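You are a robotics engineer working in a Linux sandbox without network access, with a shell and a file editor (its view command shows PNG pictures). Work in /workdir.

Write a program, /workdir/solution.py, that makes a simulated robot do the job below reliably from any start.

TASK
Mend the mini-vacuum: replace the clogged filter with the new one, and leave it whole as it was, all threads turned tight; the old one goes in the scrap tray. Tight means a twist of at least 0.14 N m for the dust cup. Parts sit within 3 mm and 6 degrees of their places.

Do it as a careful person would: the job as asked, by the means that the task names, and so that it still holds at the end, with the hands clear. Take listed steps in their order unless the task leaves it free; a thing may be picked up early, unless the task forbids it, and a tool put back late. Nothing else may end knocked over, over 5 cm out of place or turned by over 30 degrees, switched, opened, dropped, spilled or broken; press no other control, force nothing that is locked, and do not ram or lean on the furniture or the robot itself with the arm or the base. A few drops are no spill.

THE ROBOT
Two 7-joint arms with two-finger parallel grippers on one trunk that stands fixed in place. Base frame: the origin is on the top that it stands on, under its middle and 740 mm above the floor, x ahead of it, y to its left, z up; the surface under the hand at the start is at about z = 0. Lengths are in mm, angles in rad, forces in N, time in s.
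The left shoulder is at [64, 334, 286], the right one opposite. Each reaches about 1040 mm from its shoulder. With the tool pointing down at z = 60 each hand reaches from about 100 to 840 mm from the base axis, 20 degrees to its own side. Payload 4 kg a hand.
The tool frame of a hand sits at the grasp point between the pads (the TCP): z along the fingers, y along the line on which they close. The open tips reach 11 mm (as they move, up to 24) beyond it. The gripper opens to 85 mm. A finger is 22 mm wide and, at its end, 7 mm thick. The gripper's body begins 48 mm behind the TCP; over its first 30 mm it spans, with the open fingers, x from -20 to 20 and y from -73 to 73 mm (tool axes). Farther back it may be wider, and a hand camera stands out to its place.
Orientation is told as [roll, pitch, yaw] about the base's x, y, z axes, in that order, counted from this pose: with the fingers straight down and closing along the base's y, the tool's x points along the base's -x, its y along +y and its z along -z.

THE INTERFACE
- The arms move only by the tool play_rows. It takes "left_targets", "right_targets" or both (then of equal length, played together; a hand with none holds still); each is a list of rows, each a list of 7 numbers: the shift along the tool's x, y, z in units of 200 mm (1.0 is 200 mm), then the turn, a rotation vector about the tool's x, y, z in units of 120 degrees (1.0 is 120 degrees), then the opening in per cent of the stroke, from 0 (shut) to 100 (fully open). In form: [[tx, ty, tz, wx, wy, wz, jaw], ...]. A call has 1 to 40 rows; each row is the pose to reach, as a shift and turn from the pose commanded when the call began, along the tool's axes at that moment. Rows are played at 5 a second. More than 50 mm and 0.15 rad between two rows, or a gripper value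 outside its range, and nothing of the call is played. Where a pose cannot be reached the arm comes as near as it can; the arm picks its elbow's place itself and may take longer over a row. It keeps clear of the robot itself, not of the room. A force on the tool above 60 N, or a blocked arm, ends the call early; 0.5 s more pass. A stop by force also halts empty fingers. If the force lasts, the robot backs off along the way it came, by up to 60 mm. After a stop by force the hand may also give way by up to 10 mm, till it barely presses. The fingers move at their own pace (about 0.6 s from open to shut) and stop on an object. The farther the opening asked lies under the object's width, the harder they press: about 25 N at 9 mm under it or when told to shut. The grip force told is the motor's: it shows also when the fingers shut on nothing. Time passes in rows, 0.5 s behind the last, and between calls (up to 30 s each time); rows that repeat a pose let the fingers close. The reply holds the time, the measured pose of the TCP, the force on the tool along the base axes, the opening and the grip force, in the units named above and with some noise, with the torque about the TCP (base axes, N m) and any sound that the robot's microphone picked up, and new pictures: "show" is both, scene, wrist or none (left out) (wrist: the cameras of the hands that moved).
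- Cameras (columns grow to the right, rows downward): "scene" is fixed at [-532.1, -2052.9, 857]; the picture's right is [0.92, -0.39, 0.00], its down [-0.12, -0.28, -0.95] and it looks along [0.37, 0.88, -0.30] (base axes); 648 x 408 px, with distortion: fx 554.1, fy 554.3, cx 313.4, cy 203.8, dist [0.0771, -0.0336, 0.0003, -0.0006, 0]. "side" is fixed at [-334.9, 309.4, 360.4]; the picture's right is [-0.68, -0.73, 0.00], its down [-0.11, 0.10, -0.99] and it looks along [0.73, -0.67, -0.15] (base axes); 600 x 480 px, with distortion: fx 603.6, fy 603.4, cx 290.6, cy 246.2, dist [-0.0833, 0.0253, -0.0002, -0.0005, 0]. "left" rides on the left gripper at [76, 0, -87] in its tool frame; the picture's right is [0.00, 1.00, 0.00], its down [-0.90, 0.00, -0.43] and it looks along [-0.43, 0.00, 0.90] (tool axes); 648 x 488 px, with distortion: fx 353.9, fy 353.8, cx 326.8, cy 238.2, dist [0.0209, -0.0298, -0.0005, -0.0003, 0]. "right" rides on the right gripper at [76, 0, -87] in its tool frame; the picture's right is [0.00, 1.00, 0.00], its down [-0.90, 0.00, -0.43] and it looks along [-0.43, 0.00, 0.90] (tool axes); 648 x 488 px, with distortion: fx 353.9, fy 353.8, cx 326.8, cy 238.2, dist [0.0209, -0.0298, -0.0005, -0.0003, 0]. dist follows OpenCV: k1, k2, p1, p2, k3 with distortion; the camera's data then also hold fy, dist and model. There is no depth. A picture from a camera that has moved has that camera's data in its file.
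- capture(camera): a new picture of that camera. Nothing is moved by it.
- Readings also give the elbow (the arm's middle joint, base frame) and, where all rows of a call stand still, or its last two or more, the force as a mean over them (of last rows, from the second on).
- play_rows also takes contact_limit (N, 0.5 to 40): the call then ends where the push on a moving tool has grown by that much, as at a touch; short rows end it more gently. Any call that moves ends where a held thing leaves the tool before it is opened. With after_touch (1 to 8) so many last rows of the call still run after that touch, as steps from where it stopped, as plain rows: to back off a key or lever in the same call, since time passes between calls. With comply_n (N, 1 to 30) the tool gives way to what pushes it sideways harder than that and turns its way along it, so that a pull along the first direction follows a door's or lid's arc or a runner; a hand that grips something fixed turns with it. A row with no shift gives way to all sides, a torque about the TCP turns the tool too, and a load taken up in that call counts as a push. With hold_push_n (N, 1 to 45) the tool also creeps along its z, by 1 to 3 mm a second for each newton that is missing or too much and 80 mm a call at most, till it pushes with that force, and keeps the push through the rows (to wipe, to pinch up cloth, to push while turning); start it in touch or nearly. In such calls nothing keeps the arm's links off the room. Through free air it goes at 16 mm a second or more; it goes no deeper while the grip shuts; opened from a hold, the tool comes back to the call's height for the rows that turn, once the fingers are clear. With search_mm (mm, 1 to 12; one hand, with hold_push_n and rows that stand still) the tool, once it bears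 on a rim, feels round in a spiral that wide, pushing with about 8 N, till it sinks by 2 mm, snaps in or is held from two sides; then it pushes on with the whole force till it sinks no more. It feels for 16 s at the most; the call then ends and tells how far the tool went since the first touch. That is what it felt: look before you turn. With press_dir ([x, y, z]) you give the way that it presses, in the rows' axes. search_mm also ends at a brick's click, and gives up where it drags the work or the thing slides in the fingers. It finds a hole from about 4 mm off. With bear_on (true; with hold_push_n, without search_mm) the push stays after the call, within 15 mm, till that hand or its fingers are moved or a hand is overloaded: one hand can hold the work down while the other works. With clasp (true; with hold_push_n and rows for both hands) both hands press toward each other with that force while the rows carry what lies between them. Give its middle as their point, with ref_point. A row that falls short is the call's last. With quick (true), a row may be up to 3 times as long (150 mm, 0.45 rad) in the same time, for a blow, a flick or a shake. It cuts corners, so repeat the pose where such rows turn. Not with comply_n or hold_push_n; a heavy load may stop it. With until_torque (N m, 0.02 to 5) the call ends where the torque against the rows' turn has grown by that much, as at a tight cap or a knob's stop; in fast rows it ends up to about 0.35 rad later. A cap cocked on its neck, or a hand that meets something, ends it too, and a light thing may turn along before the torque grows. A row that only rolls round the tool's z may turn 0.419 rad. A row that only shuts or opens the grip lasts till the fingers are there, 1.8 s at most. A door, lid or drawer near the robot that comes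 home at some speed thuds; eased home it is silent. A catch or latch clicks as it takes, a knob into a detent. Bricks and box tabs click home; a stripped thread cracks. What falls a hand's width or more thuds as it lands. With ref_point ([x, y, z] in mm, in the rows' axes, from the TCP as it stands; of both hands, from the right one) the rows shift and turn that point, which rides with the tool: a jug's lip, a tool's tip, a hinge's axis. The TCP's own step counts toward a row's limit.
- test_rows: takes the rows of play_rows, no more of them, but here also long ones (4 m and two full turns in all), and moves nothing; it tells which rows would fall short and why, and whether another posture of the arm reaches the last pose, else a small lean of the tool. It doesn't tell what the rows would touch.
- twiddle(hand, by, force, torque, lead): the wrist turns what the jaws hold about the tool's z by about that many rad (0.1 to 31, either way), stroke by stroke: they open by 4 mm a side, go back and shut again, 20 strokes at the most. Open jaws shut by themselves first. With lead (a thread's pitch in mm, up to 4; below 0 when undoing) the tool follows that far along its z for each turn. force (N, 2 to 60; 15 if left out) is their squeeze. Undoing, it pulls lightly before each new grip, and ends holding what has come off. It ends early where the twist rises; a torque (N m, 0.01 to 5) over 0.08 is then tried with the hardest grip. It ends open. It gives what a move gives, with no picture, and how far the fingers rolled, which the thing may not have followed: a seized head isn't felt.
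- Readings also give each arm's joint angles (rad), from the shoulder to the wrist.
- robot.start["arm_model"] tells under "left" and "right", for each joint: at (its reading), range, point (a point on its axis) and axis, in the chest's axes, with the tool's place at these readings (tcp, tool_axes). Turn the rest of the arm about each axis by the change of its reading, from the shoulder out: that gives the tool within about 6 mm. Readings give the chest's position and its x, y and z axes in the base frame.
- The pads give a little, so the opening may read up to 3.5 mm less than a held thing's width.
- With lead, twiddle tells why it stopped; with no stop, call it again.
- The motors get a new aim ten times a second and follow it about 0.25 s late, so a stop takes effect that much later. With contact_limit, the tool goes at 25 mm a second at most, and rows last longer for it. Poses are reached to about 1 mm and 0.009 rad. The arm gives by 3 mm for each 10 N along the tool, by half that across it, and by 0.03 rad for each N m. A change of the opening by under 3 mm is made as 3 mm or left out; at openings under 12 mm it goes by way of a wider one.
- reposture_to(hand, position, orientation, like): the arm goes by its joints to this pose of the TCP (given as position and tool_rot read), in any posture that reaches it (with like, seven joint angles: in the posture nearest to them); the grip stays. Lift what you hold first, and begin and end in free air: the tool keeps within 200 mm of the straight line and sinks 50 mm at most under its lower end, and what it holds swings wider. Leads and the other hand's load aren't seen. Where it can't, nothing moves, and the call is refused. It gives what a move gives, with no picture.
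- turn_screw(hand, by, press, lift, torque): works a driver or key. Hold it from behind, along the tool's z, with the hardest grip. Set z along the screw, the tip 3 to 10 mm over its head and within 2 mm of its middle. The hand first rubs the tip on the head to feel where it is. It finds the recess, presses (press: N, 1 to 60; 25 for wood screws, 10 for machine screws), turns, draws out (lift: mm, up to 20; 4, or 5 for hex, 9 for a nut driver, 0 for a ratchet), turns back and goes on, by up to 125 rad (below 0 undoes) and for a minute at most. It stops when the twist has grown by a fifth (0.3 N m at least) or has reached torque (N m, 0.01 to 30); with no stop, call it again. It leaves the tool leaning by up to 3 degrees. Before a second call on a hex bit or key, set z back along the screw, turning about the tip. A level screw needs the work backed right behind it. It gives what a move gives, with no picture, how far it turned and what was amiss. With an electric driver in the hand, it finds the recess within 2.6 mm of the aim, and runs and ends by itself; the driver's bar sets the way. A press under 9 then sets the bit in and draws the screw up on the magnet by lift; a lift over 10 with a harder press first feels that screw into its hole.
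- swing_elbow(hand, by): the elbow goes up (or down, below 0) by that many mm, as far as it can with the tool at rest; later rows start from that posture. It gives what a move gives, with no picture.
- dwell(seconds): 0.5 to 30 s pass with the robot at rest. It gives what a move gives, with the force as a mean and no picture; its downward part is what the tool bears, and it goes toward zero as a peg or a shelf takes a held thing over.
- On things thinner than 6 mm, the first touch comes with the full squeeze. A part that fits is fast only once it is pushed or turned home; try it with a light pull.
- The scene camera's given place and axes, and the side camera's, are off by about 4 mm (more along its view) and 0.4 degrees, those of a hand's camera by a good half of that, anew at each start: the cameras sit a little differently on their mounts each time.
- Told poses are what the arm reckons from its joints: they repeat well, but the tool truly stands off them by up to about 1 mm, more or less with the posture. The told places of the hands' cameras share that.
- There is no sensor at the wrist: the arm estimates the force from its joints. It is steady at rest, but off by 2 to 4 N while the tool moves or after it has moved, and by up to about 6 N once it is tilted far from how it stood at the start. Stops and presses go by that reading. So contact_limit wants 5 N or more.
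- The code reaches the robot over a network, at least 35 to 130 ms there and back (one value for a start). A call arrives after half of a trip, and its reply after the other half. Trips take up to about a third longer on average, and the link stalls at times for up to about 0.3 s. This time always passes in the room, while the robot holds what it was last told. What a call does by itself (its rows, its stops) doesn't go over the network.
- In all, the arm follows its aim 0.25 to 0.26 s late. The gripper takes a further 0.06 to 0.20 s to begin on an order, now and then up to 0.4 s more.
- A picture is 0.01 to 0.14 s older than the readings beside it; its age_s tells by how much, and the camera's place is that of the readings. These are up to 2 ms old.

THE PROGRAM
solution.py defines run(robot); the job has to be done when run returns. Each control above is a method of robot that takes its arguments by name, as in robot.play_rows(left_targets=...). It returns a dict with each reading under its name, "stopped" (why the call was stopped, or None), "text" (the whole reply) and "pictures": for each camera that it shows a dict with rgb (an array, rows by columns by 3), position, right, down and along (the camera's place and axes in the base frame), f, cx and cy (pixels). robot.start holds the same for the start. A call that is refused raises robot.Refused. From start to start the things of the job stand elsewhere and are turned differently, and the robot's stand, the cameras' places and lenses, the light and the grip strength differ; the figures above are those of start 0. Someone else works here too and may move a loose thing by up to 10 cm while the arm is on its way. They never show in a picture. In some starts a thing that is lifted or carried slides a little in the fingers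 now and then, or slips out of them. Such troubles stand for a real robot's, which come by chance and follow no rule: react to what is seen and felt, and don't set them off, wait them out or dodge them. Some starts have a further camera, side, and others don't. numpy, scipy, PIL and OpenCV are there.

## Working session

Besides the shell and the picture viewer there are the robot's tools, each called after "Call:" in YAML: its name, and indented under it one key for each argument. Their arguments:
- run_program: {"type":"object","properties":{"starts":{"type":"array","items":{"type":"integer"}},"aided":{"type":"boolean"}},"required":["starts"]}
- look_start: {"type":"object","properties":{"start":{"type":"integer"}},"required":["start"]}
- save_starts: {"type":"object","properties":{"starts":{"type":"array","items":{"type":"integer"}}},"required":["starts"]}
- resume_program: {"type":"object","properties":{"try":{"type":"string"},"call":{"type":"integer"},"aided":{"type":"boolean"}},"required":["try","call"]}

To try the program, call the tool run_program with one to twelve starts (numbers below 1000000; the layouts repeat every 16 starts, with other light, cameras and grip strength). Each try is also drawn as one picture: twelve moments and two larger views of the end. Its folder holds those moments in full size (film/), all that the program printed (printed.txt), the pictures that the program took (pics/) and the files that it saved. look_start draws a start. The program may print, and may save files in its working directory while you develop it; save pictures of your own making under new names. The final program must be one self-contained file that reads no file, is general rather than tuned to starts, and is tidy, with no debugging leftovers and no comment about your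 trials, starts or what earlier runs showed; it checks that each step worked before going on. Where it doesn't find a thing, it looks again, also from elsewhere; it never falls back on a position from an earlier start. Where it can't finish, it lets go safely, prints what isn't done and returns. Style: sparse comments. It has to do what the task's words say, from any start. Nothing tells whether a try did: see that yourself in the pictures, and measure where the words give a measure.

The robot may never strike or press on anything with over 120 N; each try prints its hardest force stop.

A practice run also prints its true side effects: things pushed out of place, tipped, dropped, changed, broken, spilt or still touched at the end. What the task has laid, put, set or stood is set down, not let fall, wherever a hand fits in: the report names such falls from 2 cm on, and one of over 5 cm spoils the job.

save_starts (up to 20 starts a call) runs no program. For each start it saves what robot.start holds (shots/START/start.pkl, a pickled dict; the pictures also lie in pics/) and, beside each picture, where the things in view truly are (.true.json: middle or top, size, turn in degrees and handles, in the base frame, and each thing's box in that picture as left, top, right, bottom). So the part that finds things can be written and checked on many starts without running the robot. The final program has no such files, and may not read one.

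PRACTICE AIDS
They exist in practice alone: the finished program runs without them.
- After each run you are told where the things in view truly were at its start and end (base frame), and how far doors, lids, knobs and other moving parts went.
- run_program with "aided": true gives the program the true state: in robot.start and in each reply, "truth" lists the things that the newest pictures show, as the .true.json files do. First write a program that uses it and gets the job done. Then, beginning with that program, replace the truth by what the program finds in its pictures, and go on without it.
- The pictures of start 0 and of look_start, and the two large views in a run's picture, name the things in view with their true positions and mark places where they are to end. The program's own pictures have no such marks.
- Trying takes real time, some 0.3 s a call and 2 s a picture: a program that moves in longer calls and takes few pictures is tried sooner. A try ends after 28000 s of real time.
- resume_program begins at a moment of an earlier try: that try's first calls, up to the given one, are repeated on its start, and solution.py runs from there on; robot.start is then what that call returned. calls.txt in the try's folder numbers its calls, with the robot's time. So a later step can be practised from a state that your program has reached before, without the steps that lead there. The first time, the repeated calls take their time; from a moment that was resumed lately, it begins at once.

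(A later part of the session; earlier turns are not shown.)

```bash
cd /workdir && cat src/parts.py src/eyes.py src/plan.py
```

```text
STAND, TRAY, HAND, PERCHED = "stand", "tray", "hand", "perched"
ASIDE = TABLE, FLAT, INVERTED = "table", "flat", "inverted"
CUP_SEAT, NECK, FILTER_TOP, TRAY_FLOOR = 118.0, 129.0, 170.0, 4.0
PITCH, TURNS = 4.0, 1.5
SLEEVE_WIDTH, SQUASHED = 35.1, 20.0
LEAST_DEPTH, MOST_DEPTH = 193.0, 240.0

CUP_LOOK = Lathe((0, 131, 0, None, 0), (8, 131, 0, "dark", 0), (16.2, 100, 0, "dark", 0.5),
                 (16.2, 87.5, 0.3, "dark", 0), (28.2, 77.3, 1.5, None, 0.3), (28.2, 17, 0.5, None, 0.3),
                 (28.2, 0, 0.5, None, 0), (25, 0, 0.3, None, 0), (0, 0, 0, None, 0))
SHROUD_LOOK = Lathe((0, 60, 0, "orange", 0), (19.6, 60, 1, None, 0), (21.5, 58, 1, "orange", 1),
                    (21.5, 50, 1, None, 0.7), (21.5, 8, 0.5, None, 0), (21.5, 0, 1, None, 0),
                    (18, 0, 3.5, "murky", 0), (0, 0, 0, None, 0))
MOTOR_LOOK = Lathe((11, 110, 0, None, 0), (11, 117.6, 1, "grey", 0), (22, 118, 0.3, "dark", 0), (22, 129, 1, None, 0),
                   (24.3, 129, 1, "dark", 0), (24.4, 118, 1, None, 0), (28, 118, 1, "white", 0.5), (28, 80, 0, None, 0))


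def sleeve_look(width=SLEEVE_WIDTH):
    return Lathe((0, 44, 0, None, 0), (13.6, 44, 1, "blue", 0), (17.55, 44, 1, "blue", 1), (17.55, 0, 1, "blue", 0),
                 (13.6, 0, 1, None, 0), (0, 0, 0, None, 0), squash=min(width / SLEEVE_WIDTH, 1))


def filter_look(cap, pleats, contrast):
    return Lathe((0, 60, 0, cap, 0), (11.7, 60, 1, None, 0), (13.1, 58.6, 0.7, None, 0),
                 (13, 55, 0.7, pleats, contrast), (13, 12, 0.4, None, 0), (13, 8, 0.7, None, 0),
                 (10.5, 8, 0, None, 0.5), (10.5, 1, 0.4, None, 0), (9.5, 0, 1, cap, 0), (0, 0, 0, None, 0))


@dataclass(eq=False)
class Part:
    """A round part: its look and measures, and where it was last seen; without a place it has to be sought.
    Its sway is a lean from which it safely rocks back upright."""
    name: str
    look: Lathe
    radius: float
    height: float
    seat: float
    grip: float
    nozzle: float = 0.0
    sway: float = 0.0
    foot: np.ndarray = None
    axis: np.ndarray = None
    place: str = None
    spin: float = 0.0
    fallen: bool = False

    @property
    def length(self):
        return self.height + self.nozzle

    @property
    def gape(self):
        return 2 * self.radius + 18

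    @property
    def grips(self):
        """Ways to take it, the surest first: how wide the fingers open, and whether they go round its ends."""
        by_ends = [(self.length + 12, True)] if self.lean > 0.97 and self.length < 70 else []
        return [(self.gape, False), (2 * self.radius + 9, False)] + by_ends

    def gape_for(self, in_hand):
        """How wide the fingers open to let go of it."""
        return max(self.gape, self.length * abs(in_hand[1][1]) + 12)

    @property
    def shallow(self):
        """How far short of its axis the TCP stays when it lies, so that the fingertips clear the table."""
        return max(27 - self.radius, 8)

    @property
    def middle(self):
        return self.foot + self.length / 2 * self.axis

    @property
    def lean(self):
        return np.hypot(*self.axis[:2])

    def solids(self):
        shapes = [cylinder(self.foot, self.radius, self.height, self.axis)]
        return shapes + ([cylinder(self.foot, 16, self.length, self.axis)] if self.nozzle else [])

    def load(self, foot, axis):
        """Balls along the part."""
        heights = np.linspace(self.radius * 0.7, self.length - self.radius * 0.7, 5)
        return np.c_[foot + heights[:, None] * axis, np.where(heights < self.height, self.radius * 1.15, 20)]


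def bench(stand, depth):
    """The stand, and keep-out volumes round a work strip that deep behind it: other stations, leaflets, the wall."""
    x, y = stand
    foot = np.array([x, y, 0.0])
    return [cylinder(foot, 46, 14), cylinder(foot, 38, 52), block(stand, (132, 26, 14)),
            block((x + 31, y + 350), (302, 396, 58)), block((x + 80, y + 209), (178, 80, 88)),
            block((x, y - 435), (400, 400, 58)), block((x + 105, y - 460), (193, 430, 268), ramp=True),
            block((x + depth + 97, y + 170), (193, 1040, 268), ramp=True), block((x + 550, y), (200, 3000, 2000))]


def trunk():
    mast = unit(np.array([-0.25, 0.0, 1.0]))
    return [cylinder(np.zeros(3), 56, 130), cylinder(90 * UP, 45, 900, mast)]


def tray_solid(tray, hollow=False):
    return block(tray[:2], (122, 102, 31), tray[2], hollow=hollow)


def grid(centre, reach, step, z=0.0):
    x, y = np.meshgrid(*[np.arange(-reach, reach + 1, step)] * 2)
    return np.c_[centre[0] + x.ravel(), centre[1] + y.ravel(), np.full(x.size, z)]


def headed(points, degrees):
    """Each point with each of these level directions."""
    return np.repeat(points, len(degrees), 0), np.tile(level(degrees * DEG), (len(points), 1))


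def disc(feet, radius):
    """Points on the table round each foot."""
    ring = level(np.arange(0, 360, 24) * DEG) * radius
    return feet[:, None] * [1, 1, 0] + np.vstack([ring, ring * 0.55])


class Eyes:
    """What the camera of a hand finds."""

    def __init__(self, robot, hand):
        self.robot, self.hand = robot, hand
        picture = robot.start["pictures"][hand.side]
        self.mount = (picture["position"] - hand.pose[:3]) @ hand.rotation, hand.rotation.T @ camera_axes(picture)
        self.white, self.error = None, np.zeros(6)
        self.table_views = []

    def shot(self):
        hand = self.hand
        picture = self.robot.capture(camera=hand.side)["pictures"][hand.side]
        view = View(picture, self.mount, hand.pose[:3], hand.opening)
        view.correct(self.error)
        return view

    def develop(self, views):
        if self.white is None:
            self.white = table_colour([view.picture for view in views])
        for view in views:
            view.develop(self.white)
        return views

    def look(self):
        return self.develop([self.shot()])[0]

    def calibrate(self, views, part):
        """Find how the camera sits on its mount, from views of one upright part from all sides; returns its score."""
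        mark = part.foot + 77 * UP
        for reach in (5, 2):
            pixels = [view.project(fit([view], part.look, part.foot, UP, reach * LEVEL)[0] + 77 * UP) for view in views]

            def misses(guess):
                point, off = np.r_[guess[6:], mark[2]], []
                for view, pixel in zip(views, pixels):
                    view.correct(guess[:6])
                    off += list((view.project(point) - pixel) * np.linalg.norm(view.eye - point) / view.picture["f"])
                return np.r_[np.array(off) / 0.4, guess[:3] / 2.2, guess[3:6] / (0.17 * DEG)]

            best = least_squares(misses, np.r_[self.error, part.foot[:2]], loss="soft_l1",
                                 x_scale=[1, 1, 1, 0.003, 0.003, 0.003, 1, 1]).x
            self.error, part.foot = best[:6], np.r_[best[6:], part.foot[2]]
            for view in views:
                view.correct(self.error)
        return likeness(views, part.look, part.foot[None], UP[None])[0]

    def find_tray(self, views, centre):
        foot, way, score = search(views, TrayLook(), *headed(grid(centre, 300, 12), np.arange(0, 180, 12)))
        return np.r_[foot[:2], np.arctan2(way[1], way[0])] if score > 0.5 else None

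    def check_tray(self, view, tray, screens):
        """The tray's place as this view shows it, or None if it is not about where it was."""
        foot, way, score = fit([view], TrayLook(), np.r_[tray[:2], 0], level(tray[2]), 6 * LEVEL, [0.06 * UP],
                               screens=screens)
        return np.r_[foot[:2], np.arctan2(way[1], way[0])] if score > 0.45 else None

    def bare(self, feet, radius):
        """Whether bare table was seen all round each foot."""
        points = disc(feet, radius)
        seen = [sample(view.colour("table") * view.clear, view.project(points)) for view in self.table_views]
        return (np.sort(seen, 0)[-min(2, len(seen))] > 0.3).mean(1) > 0.9

    def still_bare(self, view, foot, radius, screens):
        points = disc(foot[None], radius)
        pixels = view.project(points)
        seen = in_sight(view, points, pixels, screens)
        return (seen * (sample(view.colour("table"), pixels) < 0.02)).sum() < 0.3 * seen.sum() + 2

    def shows(self, views, point, colour):
        return np.mean([sample(view.colour(colour), view.project(point[None])) for view in views]) > 0.4

    def in_hand(self, view, look, held):
        """Foot and axis of a held part in the tool frame; it may have slid since it was last seen."""
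        x, y, z = view.tool.T
        guess = view.tcp + view.tool @ held[0], view.tool @ held[1]
        foot, up, score = fit([view], look, *guess, np.array([1.5 * x, y, 1.5 * z]), [1.2 * DEG * y], view.tcp)
        for swing in (0, 22 * DEG, -22 * DEG):
            turn = Rotation.from_rotvec(swing * y)
            slid = fit([view], look, view.tcp + turn.apply(guess[0] - view.tcp), turn.apply(guess[1]),
                       np.array([6 * x, y, 10 * z]), [10 * DEG * y], view.tcp)
            if slid[2] > score + (0.15 if swing else 0.06):
                foot, up, score = slid
            if score > 0.7:
                break
        return (foot - view.tcp) @ view.tool, up @ view.tool


YAWS = np.arange(0, 360, 6) * DEG
TILTS = np.array([0, 10, -10, 20, -20, 30, -30, 40, -40, 50, -50]) * DEG
LYING_GRIPS = np.array([0.65, 0.8, 0.5, 0.3])
SPARE = 5


def spread(points, yaws, tilts):
    """All poses with these TCP points, yaws and tilts."""
    points = np.atleast_2d(points)
    index, yaw, tilt = (each.ravel() for each in np.meshgrid(np.arange(len(points)), yaws, tilts, indexing="ij"))
    return np.c_[points[index], yaw, tilt]


def slant(in_hand):
    """The tilt of the hand at which a part, held that way, is upright; nil for one held by its ends."""
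    x, y, z = in_hand[1]
    return np.arctan2(-x, y * y - z)


def carrying(feet, yaws, in_hand, lean=0.0):
    """Poses that bring the foot of a held part to these points, with its axis leaning this far toward the yaws."""
    poses = np.c_[feet, yaws, np.full(len(feet), wrap(slant(in_hand) - lean))]
    poses[:, :3] -= axes(poses) @ in_hand[0]
    return poses


def gripped(part, poses, by_ends):
    """Foot and axis of a part in the tool frame, once the fingers at these poses have centred and squared it."""
    tools = axes(poses)
    ups = unit(part.axis @ tools * ([0, 1, 0] if by_ends else [1, 0, 1]))
    middles = np.einsum("...ij,...i->...j", tools, part.middle - poses[..., :3]) * [1, 0, 1]
    return middles - part.length / 2 * ups, ups


def tip_height(poses, opening):
    return poses[..., 2] - fingertip(opening) * np.cos(poses[..., 4]) - 11 * abs(np.sin(poses[..., 4]))


def nearness(poses, pose):
    return np.exp(-np.linalg.norm((poses - pose) / [30, 30, 30, 0.4, 0.2], axis=1))


def possible(plan):
    return np.isfinite(plan[1]).any()


def outlook(plan, spare):
    """The cost of a plan if so many of its best poses should turn out to be out of the way."""
    return np.sort(plan[1])[spare:].min(initial=np.inf)


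class Planner:
    """What is known of the workplace, and the choice of poses in it."""

    def __init__(self, robot):
        self.left, self.right = Hand(robot, "left"), Hand(robot, "right")
        self.eyes = Eyes(robot, self.right)
        self.cup = Part("dust cup", CUP_LOOK, 28, 86, CUP_SEAT, 85, nozzle=45)
        self.shroud = Part("mesh shroud", SHROUD_LOOK, 21.5, 60, 118, 42, sway=15 * DEG)
        self.sleeve = Part("foam sleeve", sleeve_look(), 17.5, 44, 118, 38, sway=17 * DEG)
        self.old = Part("clogged filter", filter_look("tan", "brown", 1), 13, 60, 110, 50)
        self.new = Part("new filter", filter_look("white", "pale", 0.7), 13, 60, 110, 50)
        self.parts = [self.cup, self.shroud, self.sleeve, self.old, self.new]
        self.stand = self.tray = self.held = self.in_hand = None
        self.taken_spots, self.awkward_spots, self.standing_cost = [], [], {}

    def settle(self, part, foot, axis):
        """Note where a part is and what it rests on."""
        if part is self.sleeve and axis[2] < -0.5:
            foot, axis = foot + part.height * axis, -axis
        part.foot, part.axis = foot, axis
        if axis[2] > 0.99 and np.linalg.norm(foot[:2] - self.stand) < 6 and abs(foot[2] - part.seat) < 5.5:
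            part.place, part.foot, part.axis = STAND, np.r_[foot[:2], part.seat], UP
        elif part.middle[2] > part.length / 2 + 12:
            part.place = PERCHED
        elif self.tray is not None and tray_solid(self.tray)(part.middle * [1, 1, 0]) < -10:
            part.place = TRAY
        else:
            part.place = TABLE

    def things(self, without=(), motor=True):
        """The solids of the vacuum, the tray and the parts."""
        foot = np.r_[self.stand, 0]
        found = [cylinder(foot, 24, NECK), cylinder(foot, 28, 118)] if motor else []
        if self.tray is not None:
            found.append(tray_solid(self.tray, hollow=True))
        return found + [solid for part in self.parts if part.place and part not in without for solid in part.solids()]

    def depth(self):
        """How far behind the stand the table is clear; a part that has rolled further shows that there is room."""
        backs = [part.middle[0] + part.length / 2 * abs(part.axis[0]) + part.radius * np.hypot(*part.axis[1:])
                 for part in self.parts if part.place == TABLE]
        return np.clip(max(backs, default=0) - self.stand[0], LEAST_DEPTH, MOST_DEPTH)

    def doubt(self, foot):
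        """Far back, a drawing on a leaflet may pass for a part."""
        return 0.15 * (foot is not None and foot[0] - self.stand[0] > LEAST_DEPTH)

    def solids(self, hand, without=(), other_arm=True, motor=True):
        """All that a hand has to keep clear of."""
        other = self.left if hand is self.right else self.right
        found = trunk() + [cylinder(hand.shoulder * [1, 1, 0], 57, 330)]
        if other_arm:
            found.append(balls(*other.body(other.pose, other.opening)))
        if self.stand is None:
            return found + [block((400, -200), (500, 900, 268))]
        return found + bench(self.stand, self.depth()) + self.taken_spots + self.things([self.held, *without], motor)

    def rate(self, poses, opening, solids, least=5.0):
        """Cost of working at each pose, coming down from above; infinite where it won't do."""
        hand = self.right
        cost = np.maximum(hand.strain(poses), hand.strain(raised(poses, GATE)))
        room = np.where(np.isfinite(cost) & (abs(poses[:, 4]) < 76 * DEG), np.inf, -np.inf)
        for up in (0, 40, GATE):
            fine = np.flatnonzero(room >= least)
            for batch in np.array_split(fine, len(fine) // 300 + 1):
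                here = clearance(hand, raised(poses[batch], up), opening, solids, floor=-2 - least)
                room[batch] = np.minimum(room[batch], here)
        cost += np.where(room < least, np.inf, 3 * np.exp(-np.maximum(room - least, 0) / 9))
        return cost + 2 * poses[:, 4] ** 2 + 0.8 * (abs(poses[:, 4]) > 0.1)

    def rate_on_stand(self, part, poses):
        """Cost of poses on the vacuum's axis, where the fingers work close to the neck."""
        stack = [other for other in self.parts if other.place == STAND] + [part]
        cost = self.rate(poses, part.gape, self.solids(self.right, stack, motor=False), least=0)
        return np.where(tip_height(poses, 2 * part.radius) > NECK + 1, cost, np.inf)

    def grasps(self, part, gape, by_ends=False):
        """Poses to grip a part at, with their cost."""
        rise, heading = part.axis[2], np.arctan2(part.axis[1], part.axis[0])
        if by_ends:
            skews, alongs = [90, 90], [part.length / 2]
        elif abs(rise) > 0.6:
            skews, alongs = [0, 0], [part.grip if rise > 0 else part.height - part.grip]
        else:
            skews, alongs = [0, 0, 18, 18, -18, -18] if abs(rise) < 0.2 else [0, 0], part.height * LYING_GRIPS
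        yaws = YAWS if abs(rise) > 0.99 else heading + np.multiply(skews, DEG) + np.pi * np.arange(len(skews))
        tilts = [0] if part is self.cup and part.place == STAND else TILTS
        poses = spread(part.foot + np.outer(alongs, part.axis), yaws, tilts)
        extra = np.repeat(np.arange(len(alongs)), len(yaws) * len(tilts))
        back = -axes(poses)[:, :, 2]
        aside = np.c_[unit(back - (back @ part.axis)[:, None] * part.axis), np.zeros((len(poses), 2))]
        if rise > 0.6:
            steep = poses[:, 4] > 0.5
            poses = np.vstack([poses, (poses + 7 * aside)[steep], (poses + 12 * aside)[steep]])
            extra = np.r_[extra, extra[steep] + 1.5, extra[steep] + 5]
        else:
            poses, extra = poses + part.shallow * aside, extra + 8 * abs(axes(poses)[:, :, 1] @ part.axis)
        poses = self.right.unwound(poses)
        if np.linalg.norm(part.middle[:2] - self.stand) < 25:
            cost = self.rate_on_stand(part, poses)
        else:
            solids = self.solids(self.right, [part])
            cost = self.rate(poses, gape, solids, least=5 if rise > 0.99 and gape == part.gape else 0)
            shut = part.length if by_ends else SQUASHED if part is self.sleeve else 2 * part.radius
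            cost[clearance(self.right, poses, shut, solids, floor=-np.inf) < 0] = np.inf
        return poses, np.where(clearance(self.right, poses, gape, part.solids()) > 0, cost + extra, np.inf)

    def room(self, part, spots):
        """How far a part's side would be from other things at these spots; nil where no bare table was seen."""
        apart = np.min([solid(spots + 8 * UP) for solid in self.solids(self.right, [part])], 0)
        return (np.minimum(apart, tray_solid(self.tray)(spots)) - part.radius) * self.eyes.bare(spots, part.radius + 2)

    def free_spots(self, part):
        """Spots of bare table for a part, and how much each would crowd what is needed later."""
        spots = grid(self.stand + (10, -30), 182, 14)
        apart = self.room(part, spots)
        spots, crowding = spots[apart > 14], 2 * np.exp(-apart[apart > 14] / 20)
        needed = [(other.foot, 9 if other is self.new or other.axis[2] < 0.9 else 3)
                  for other in self.parts if other.place and other is not part]
        for place, weight in needed + [(self.tray, 5)] + [(spot, 12) for spot in self.awkward_spots]:
            crowding += weight * np.exp(-np.linalg.norm(spots[:, :2] - place[:2], axis=1) / 55)
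        return spots, crowding

    def placings(self, part, place, in_hand):
        """Poses that set a part, held that way, down in a place, with their cost."""
        held_at = slant(in_hand)
        if place == STAND:
            yaws = YAWS - part.spin
            poses = self.right.unwound(carrying(np.tile(np.r_[self.stand, part.seat], (len(yaws), 1)), yaws, in_hand))
            return poses, self.rate_on_stand(part, poses)
        if place == TRAY:
            lean = 90 * DEG * np.round(held_at / (90 * DEG)) if abs(held_at) > 1 else 0.0
            offsets = np.array([(x, y) for x in (0, -14, 14, -27, 27) for y in (0, -16, 16)
                                if not lean or abs(x) + abs(y) < 15])
            spots = np.r_[self.tray[:2], TRAY_FLOOR] + offsets @ level(self.tray[2] + np.array([0, np.pi / 2]))
            return self.landings(part, in_hand, spots, np.linalg.norm(offsets, axis=1) / 30, YAWS, lean, 5)
        spots, crowding = self.free_spots(part)
        if place == TABLE:
            plan = self.landings(part, in_hand, spots, crowding, YAWS[::3], 0.0, 10)
            if np.isfinite(outlook(plan, SPARE)) or not part.sway:
                return plan
            return self.landings(part, in_hand, spots, crowding + 3, YAWS[::3], np.copysign(part.sway, held_at), 6)
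        if place == INVERTED:
            return self.landings(part, in_hand, spots, crowding, YAWS[::3], np.pi, 10)
        lean = 0.0 if abs(in_hand[1][1]) > 0.5 else np.copysign(90 * DEG, held_at)
        poses, cost = self.landings(part, in_hand, spots, crowding, YAWS[::3], lean, 2)
        poses, cost = poses[np.isfinite(cost)], cost[np.isfinite(cost)]
        feet, ups = poses[:, :3] + axes(poses) @ in_hand[0], axes(poses) @ in_hand[1]
        if len(cost):
            anywhere = part is self.held or part.axis[2] < -0.6 and abs(held_at) > 105 * DEG
            cost += np.minimum(self.rate_lying(part, feet, ups), 30 if anywhere else np.inf)
            for reach in (part.radius / 2, part.length - part.radius / 2):
                cost[self.room(part, feet + reach * ups - part.radius * UP) < 5] = np.inf
        return poses, cost

    def landings(self, part, in_hand, spots, extra, yaws, lean, least):
        """Poses that rest a held part on these spots with this lean, with their cost."""
        poses = carrying(np.repeat(spots, len(yaws), 0), np.tile(yaws, len(spots)), in_hand, lean)
        ups = axes(poses) @ in_hand[1]
        middles = part.radius * np.hypot(ups[:, 0], ups[:, 1]) + part.length / 2 * abs(ups[:, 2])
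        poses[:, :3] += middles[:, None] * UP - part.length / 2 * ups
        poses = self.right.unwound(poses)
        cost = self.rate(poses, part.gape_for(in_hand), self.solids(self.right, [part]), least)
        return poses, cost + np.repeat(extra, len(yaws))

    def rate_lying(self, part, feet, ups):
        """Cost of standing a part up from where it would lie."""
        cost, solids = np.full(len(feet), np.inf), self.solids(self.right, [part])
        along = part.height * LYING_GRIPS[0]
        for tilt in TILTS[abs(TILTS) > 15 * DEG]:
            turn = np.pi * (tilt > 0)
            if tilt not in self.standing_cost:
                up, _, above = axes(np.r_[0, 0, 0, turn, tilt])
                in_hand = -part.shallow * above - along * up, up
                self.standing_cost[tilt] = outlook(self.placings(part, TABLE, in_hand), 2 * SPARE)
            if np.isfinite(self.standing_cost[tilt]):
                yaws = np.arctan2(ups[:, 1], ups[:, 0]) + turn
                poses = self.right.unwound(np.c_[feet + along * ups + part.shallow * UP, yaws, 0 * yaws + tilt])
                cost = np.minimum(cost, self.standing_cost[tilt] + self.rate(poses, part.gape, solids))
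        return cost

    def choose_grasp(self, part, place, gape, by_ends):
        """Grasps with their cost, which includes that of setting the part down in its next place."""
        poses, cost = self.grasps(part, gape, by_ends)
        feet, ups = gripped(part, poses, by_ends)
        coarse = np.c_[feet / 4, ups * 12].round().astype(int)
        kinds = np.unique(coarse, axis=0, return_inverse=True)[1].ravel()
        total, tried, spare = np.full(len(poses), np.inf), set(), SPARE if place in ASIDE else 0
        for i in np.argsort(cost):
            if np.isinf(cost[i]) or np.isfinite(total).any() and cost[i] > cost[total.argmin()] + 1.5:
                break
            if kinds[i] not in tried:
                tried.add(kinds[i])
                same = kinds == kinds[i]
                total[same] = cost[same] + outlook(self.placings(part, place, (feet[i], ups[i])), spare)
        return poses, total

    def next_step(self, part, goal):
        """The next place for a part on its way to a goal and the grip for that, or None. One that has fallen over is
        first stood up, or laid so that it can be. The sleeve's ends are alike, so either may become its foot."""
        self.standing_cost = {}
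        places = [goal, TABLE] if part.axis[2] > 0.6 else [TRAY] * (goal == TRAY) + [TABLE, FLAT]
        places += [INVERTED] * bool(part.axis[2] < -0.6)
        ends = [(part.foot, part.axis)]
        if part is self.sleeve and part.lean > 0.8:
            ends.append((part.foot + part.height * part.axis, -part.axis))
        for place, (gape, by_ends), end in product(dict.fromkeys(places), part.grips, ends):
            part.foot, part.axis = end
            if not (by_ends and place == TABLE) and possible(self.choose_grasp(part, place, gape, by_ends)):
                return place, gape, by_ends
        return None

    def blocker(self, part, goal):
        """The part that has to be moved before this one can be, and its next step."""
        others = [other for other in self.parts if other.place == TABLE and other is not part]
        for other in sorted(others, key=lambda other: np.linalg.norm(other.middle - part.middle)):
            other.place = None
            freed = self.next_step(part, goal)
            other.place = TABLE
            step = freed and self.next_step(other, TABLE)
            if step:
                return other, step
        part.place = None
        raise Trouble(f"the hand cannot get at the {part.name}")

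    def resting(self, part, centre):
        """Placements on the table or in the tray in which a part may be: upright, upside down, lying."""
        solids = trunk() + bench(self.stand, MOST_DEPTH) + self.things([part])
        for step, axis in ((4, UP), (4, -UP), (7, None)):
            spots = grid(centre, 280, step)
            spots = spots[np.min([solid(spots + part.radius * UP) for solid in solids], 0) > 0.3 * part.radius]
            if self.tray is not None:
                spots[tray_solid(self.tray)(spots) < 0, 2] = TRAY_FLOOR
            if axis is None:
                spots, ways = headed(spots + part.radius * UP, np.arange(0, 360, 15))
                yield spots - part.length / 2 * ways, ways
            else:
                yield spots + part.length * (axis[2] < 0) * UP, axis

    def perching(self, part):
        """Placements on top of the motor unit, straight or askew."""
        dice = np.random.default_rng(2)
        leans, heights = 75 * DEG * dice.random((30000, 1)) ** 1.5, 60 * dice.random(30000)
        ups = np.cos(leans) * UP + np.sin(leans) * level(dice.uniform(0, 2 * np.pi, 30000))
        spots = self.stand + dice.normal(size=(30000, 2)) * 6 - 12 * ups[:, :2]
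        return np.c_[spots, part.seat + heights], ups
```

```bash
cd /workdir && sed -n 1,340p src/job.py
```

```text
WORK_AREA = np.array([290.0, -250.0])
HOLD_HEIGHT, HOLD_TILT, HOLD_SHORT = 102.0, -78 * DEG, 7.0
BENT_OVER = [0.25, 0.1, 0.0, 2.2, 0.2, -0.8, 0.0]
THREAD = 2 * np.pi * TURNS
TORQUE = 0.25
LIGHT_GRIP = 32.3
# Fingers that shut further would catch a slipping cup by its nozzle and pull that off.
CUP_GRIP = 39.0
# On the filter's cap the sleeve tips toward the camera more readily than away from it.
SET_BACK = 0.9
# The way of the sleeve's mouth over the filter's cap: offset toward its low side, height and lean.
HOOK = [(5, 12, 0.45), (5, 1.5, 0.45), (-1.5, 1.2, 0.45), (-2, -1.8, 0.22), (-2, -5, 0), (0, -10, 0)]


class Job(Planner):
    def __init__(self, robot):
        super().__init__(robot)
        self.gate = self.gape = 0
        self.mishaps, self.bumps, self.tight, self.nozzle_off = [], [], False, False
        self.waiting, self.left_gate = self.left.unwound([530, 190, 440, 160 * DEG, HOLD_TILT]), None

    # ---- moving

    def travel(self, hand, goal, then=None):
        """Go to a pose by a clear way, if the arm can, and can go on from there to a further pose."""
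        load = self.held.load(*self.in_hand) if self.held and hand is self.right else None
        for _, poses in zip(range(5), routes(hand, goal, self.solids(hand), load)):
            if hand.can_follow(poses if then is None else np.vstack([poses, hand.line(goal, then)])):
                if hand is self.right:
                    self.gate = 0
                stop = hand.play(poses)
                self.check_held()
                if stop:
                    raise Trouble(f"the {hand.side} arm was stopped on its way: {stop}")
                hand.reckon()
                return True
        return False

    def unwind(self, hand, pose, like):
        """Near the upright, the upper arm winds joints 1 and 3 against each other; undo that at a pose in free air."""
        if abs(hand.joints[2]) > 0.7 and self.travel(hand, pose):
            with suppress(hand.robot.Refused):
                hand.reposture(pose, like)

    def unwind_right(self):
        if not self.held:
            reach = WORK_AREA - self.right.shoulder[:2]
            heading = np.arctan2(reach[1], reach[0])
            self.unwind(self.right, np.r_[WORK_AREA, 380, heading + np.pi, 0], [heading, 0.0, 0.0, 1.8, 0.0, 1.55, 0.0])

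    def go_above(self, poses, cost, sighting=False):
        """Go above the best of these poses that can be reached; for sighting, so that the camera sees past the load."""
        self.unwind_right()
        cost = cost + sum(6 * nearness(poses, pose) for pose in self.bumps)
        for _ in range(8):
            if not np.isfinite(cost).any():
                break
            best = poses[np.argmin(cost)]
            aside = 0
            if sighting:
                aside = np.interp(best[4], [-0.87, 0, 0.87], [65, 32, -22]) + 1.3 * (self.held.radius - 17)
            gate = shifted(best, GATE * UP + aside * level(best[3]))
            if self.travel(self.right, gate, then=best):
                self.gate = gate[2]
                return best
            cost += 2 * nearness(poses, best)
            cost[(poses == best).all(1)] = np.inf
        raise NoWay("there is no clear way for the right hand")

    def rise(self):
        if self.right.aim[2] < self.gate - 1:
            self.right.move(raised(self.right.aim, self.gate - self.right.aim[2]), step=12)
            self.right.reckon()
        self.check_held()

    def check_held(self):
        part = self.held
        if part and not self.right.holds():
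            self.held, part.place, part.foot, part.fallen = None, None, self.right.pose[:3], True
            part.spin += self.right.pose[3]
            raise Trouble(f"the {part.name} slipped out of the fingers")

    # ---- looking

    def overview(self, centre):
        """Views of a place from high up and from four sides."""
        hand, views = self.right, []
        reach = centre - hand.shoulder[:2]
        yaws = np.arctan2(reach[1], reach[0]) + np.array([40, 130, 220, 310]) * DEG
        poses = hand.unwound(np.c_[np.r_[centre, 380] - 80 * level(yaws), yaws, np.zeros(4)])
        hand.jaw = hand.jaw if self.held else 85
        self.unwind_right()
        for pose in poses[::-1 if hand.posture(hand.aim)[4] > 0 else 1]:
            if self.travel(hand, pose):
                views.append(self.eyes.shot())
        return self.eyes.develop(views) if len(views) > 1 else []

    def rounds(self, centre):
        """Overviews of a place, then of the places round it."""
        for shift in ((0, 0), (0, -130), (0, 130), (130, 0), (-100, 0)):
            views = self.overview(centre + shift)
            if views:
                yield centre + shift, views

    def survey(self):
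        cup, eyes = self.cup, self.eyes
        for centre, views in self.rounds(WORK_AREA):
            cup.foot = search(views, cup.look, grid(centre, 250, 5, cup.seat), UP)[0]
            if cup.foot is not None and eyes.calibrate(views, cup) > 0.42:
                break
        else:
            raise Trouble("the vacuum is not to be seen")
        self.stand = cup.foot[:2]
        if np.linalg.norm(self.stand - centre) > 120:
            centre, views = self.stand, self.overview(self.stand) or views
        self.settle(cup, cup.foot, UP)
        close = []
        for roll in (1.6, -0.5, -2.6):
            self.go_above(*self.wound(roll))
            close.append(eyes.look())
        eyes.calibrate(views + close, cup)
        self.stand, eyes.table_views = cup.foot[:2], views
        for part in (cup, self.shroud, self.sleeve, self.old):
            self.settle(part, np.r_[self.stand, part.seat], UP)
        self.tray = eyes.find_tray(views, centre)
        if self.tray is None:
            self.seek_tray()
        if not self.find(self.new, views, centre):
            self.seek(self.new)

    def seek_tray(self):
        for centre, views in self.rounds(self.stand):
            self.tray = self.eyes.find_tray(views, centre)
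            if self.tray is not None:
                return
        raise Trouble("the scrap tray is not to be seen")

    def find(self, part, views, centre):
        """Search views for a part, however it has come to rest."""
        screens, found = self.things([part]), []
        for feet, ups in self.resting(part, centre):
            foot, axis, score = search(views, part.look, feet, ups, part.length / 2, screens)
            found.append((foot, axis, score))
            if part.foot is None and score > 0.62:
                break
            if 0.25 < score < 0.85:
                middle = foot + part.length / 2 * axis
                askew = fit(views, part.look, foot, axis, 10 * np.eye(3), 0.4 * across(axis), middle, screens)
                if askew[2] > score + 0.1:
                    found.append(askew)
        else:
            found.append(search(views, part.look, *self.perching(part), part.length / 2, screens, free=True))
        score, foot, axis = max(((score - self.doubt(foot), foot, axis) for foot, axis, score in found),
                                key=lambda placement: placement[0])
        if score > 0.42:
            self.settle(part, foot, axis)
        return score > 0.42

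    def seek(self, part):
        last = self.stand if part.foot is None else part.foot[:2]
        for centre, views in self.rounds(self.stand + np.clip((last - self.stand) / 2, -60, 60)):
            tray = self.eyes.find_tray(views, centre)
            self.tray = self.tray if tray is None else tray
            self.review(views, centre)
            if self.find(part, views, centre):
                return
        raise Stranded(f"the {part.name} is not to be seen")

    def review(self, views, centre):
        """Follow up parts that have been knocked or moved aside."""
        for part, place in [(part, part.place) for part in self.parts if part.place in (TABLE, TRAY)]:
            try:
                self.locate(part, views)
            except Trouble:
                if not self.find(part, views, centre):
                    part.place = place

    def locate(self, part, views, height=0.0):
        """Make sure that a part is about where it is believed to be, to within this height, and note just where."""
        shifts = np.diag([6, 6, height]) if height else 6 * LEVEL
        turns = [0.12 * UP] if abs(part.axis[2]) < 0.9 else []
        foot, axis, score = fit(views, part.look, part.foot, part.axis, shifts, turns, part.middle, self.things([part]))
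        if score < 0.4:
            part.place = None
            raise Trouble(f"the {part.name} is not where it was")
        self.settle(part, foot, axis)

    def watch_held(self):
        """See how the part sits in the fingers."""
        part, view = self.held, self.eyes.look()
        look = sleeve_look(self.right.opening) if part is self.sleeve else part.look
        self.in_hand = self.eyes.in_hand(view, look, self.in_hand)
        part.foot, part.axis = view.tcp + view.tool @ self.in_hand[0], view.tool @ self.in_hand[1]
        return view

    def sight_seat(self, view):
        """The middle of the part that the held one goes over, and that of its seat."""
        if self.held is self.new:
            foot, _, score = fit([view], MOTOR_LOOK, np.r_[self.stand, 0], UP, np.diag([5, 5, 3]),
                                 screens=self.things(motor=False))
            self.stand = foot[:2] if score > 0.6 else self.stand
            return self.stand, self.stand
        below = {self.sleeve: self.new, self.shroud: self.sleeve, self.cup: self.shroud}[self.held]
        self.locate(below, [view], 3)
        if below.place != STAND:
            raise Trouble(f"the {below.name} is not in its seat")
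        entry = below.foot[:2]
        return entry, (entry + self.stand) / 2 if self.held is self.shroud else entry

    # ---- the left hand

    def ready_left(self):
        """Bend the left wrist over, so that it can grip from the side with its camera on top."""
        left = self.left
        if not self.travel(left, left.unwound([440, 230, 450, 165 * DEG, -30 * DEG])):
            raise Trouble("the left arm cannot get out of the way")
        left.reposture(self.waiting, BENT_OVER)

    def hold_motor(self):
        if self.left_gate is not None:
            return
        left = self.left
        poses = left.unwound(spread(np.r_[self.stand, HOLD_HEIGHT], np.arange(40, 125, 5) * DEG, [HOLD_TILT]))
        ahead = axes(poses)[:, :, 2]
        poses[:, :3] -= HOLD_SHORT * ahead
        gates = poses - np.c_[40 * ahead - 45 * UP, np.zeros((len(poses), 2))]
        solids = self.solids(left, [part for part in self.parts if part.place == STAND], other_arm=False, motor=False)
        room = np.min([clearance(left, poses + share * (gates - poses), 85, solids) for share in (0, 0.5, 1)], 0)
        cost = left.strain(poses) + np.exp(-room / 8) + (poses[:, 3] - 70 * DEG) ** 2
        for best in np.argsort(cost)[:4]:
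            if room[best] > -2 and self.travel(left, gates[best], then=poses[best]):
                break
        else:
            raise Trouble("the left hand cannot get at the motor unit")
        self.left_gate = gates[best]
        if left.move(poses[best], step=5, rest=1, contact_limit=10):
            raise Trouble("the left hand met something beside the motor unit")
        left.trim(poses[best])
        if abs(left.grip(0) - 55) > 4:
            raise Trouble("the left hand has not got hold of the motor unit")

    def release_motor(self):
        if self.left_gate is not None:
            gate, self.left_gate = self.left_gate, None
            self.left.grip(85)
            self.left.move(gate, step=15)
            self.travel(self.left, self.waiting)
            self.unwind(self.left, self.waiting, BENT_OVER)

    # ---- the right hand

    def approach(self, part, plan, gape):
        """Bring the open fingers round a part, looking twice on the way, as it may be moved meanwhile."""
        right = self.right
        right.jaw = self.gape = gape
        for _ in range(4):
            pose = self.go_above(*plan())
            for height in (42, 0):
                middle, axis = part.middle, part.axis
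                self.locate(part, [self.eyes.look()])
                if np.linalg.norm(part.middle - middle) > 5 or part.axis @ axis < 0.997:
                    break
                pose = shifted(pose, part.middle - middle)
                if right.move(raised(pose, height), step=5, contact_limit=9):
                    self.bumps.append(pose)
                    part.place = STAND if part.place == STAND else None
                    raise Trouble(f"the fingers met something beside the {part.name}")
            else:
                return
            self.rise()
        raise Trouble(f"the {part.name} does not stay put")

    def grasp(self, part, plan, gape, by_ends=False):
        right, width = self.right, part.length if by_ends else 2 * part.radius
        self.approach(part, plan, gape)
        right.shut = CUP_GRIP if part is self.cup else 0
        if not (16 if part is self.sleeve else width - 5) < right.grip(right.shut) < width + 5:
            part.place = None
            raise Trouble(f"the fingers missed the {part.name}")
        self.held, self.in_hand = part, gripped(part, right.pose, by_ends)
        part.place, part.spin, part.fallen = HAND, part.spin - right.pose[3], False

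    def comes_free(self):
        stop = self.right.move(raised(self.right.aim, 15), step=5, contact_limit=12)
        self.check_held()
        return not stop

    def lift(self):
        if not self.comes_free():
            name = self.held.name
            self.let_go()
            raise Trouble(f"the {name} is stuck")
        self.rise()
        self.watch_held()

    def let_go(self):
        part, right = self.held, self.right
        part.spin += right.pose[3]
        foot, axis = right.pose[:3] + right.rotation @ self.in_hand[0], right.rotation @ self.in_hand[1]
        self.gape = part.gape_for(self.in_hand)
        right.grip(self.gape)
        self.held = None
        self.settle(part, foot, axis)
        self.rise()

    def lower(self, pose):
        """Set the held part down on the table or in the tray."""
        right = self.right
        if not right.move(raised(pose, 12), step=5, contact_limit=10):
            right.move(raised(pose, -8), step=2, contact_limit=6)
        self.check_held()
        return right.pose[2] - pose[2] < 9

    def upright_at(self, centre, height, lean=0.0):
        """The pose that has the foot of the held part there, at the hand's present yaw."""
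        return carrying(np.r_[centre, height][None], self.right.aim[3:4], self.in_hand, lean)[0]

    def insert(self, entry, seat):
        """Lower the held part over what stands on the motor unit and into its seat, feeling for it at the end."""
        part, right = self.held, self.right
        home = self.upright_at(seat, part.seat)
        if tip_height(home, right.opening) < NECK - 1:
            return False
        way = [(seat, NECK)] if part is self.new else [(entry, 184), (entry, 152), (seat, NECK + 5)]
        clear, *way = (self.upright_at(centre, height) for centre, height in way)
        right.move(raised(home, GATE), rest=1)
        if right.move(clear, step=5, rest=1, contact_limit=10):
            return False
        right.trim(clear)
        right.move(*way, raised(home, -6), step=3, contact_limit=6)
        for _ in range(2):
            self.check_held()
            if right.pose[2] - home[2] > 2.5:
                down = (-UP @ right.rotation).tolist()
                right.play(np.array([right.aim] * 2), hold_push_n=8, search_mm=4, press_dir=down)
        self.check_held()
        return right.pose[2] - home[2] < 3.5
```

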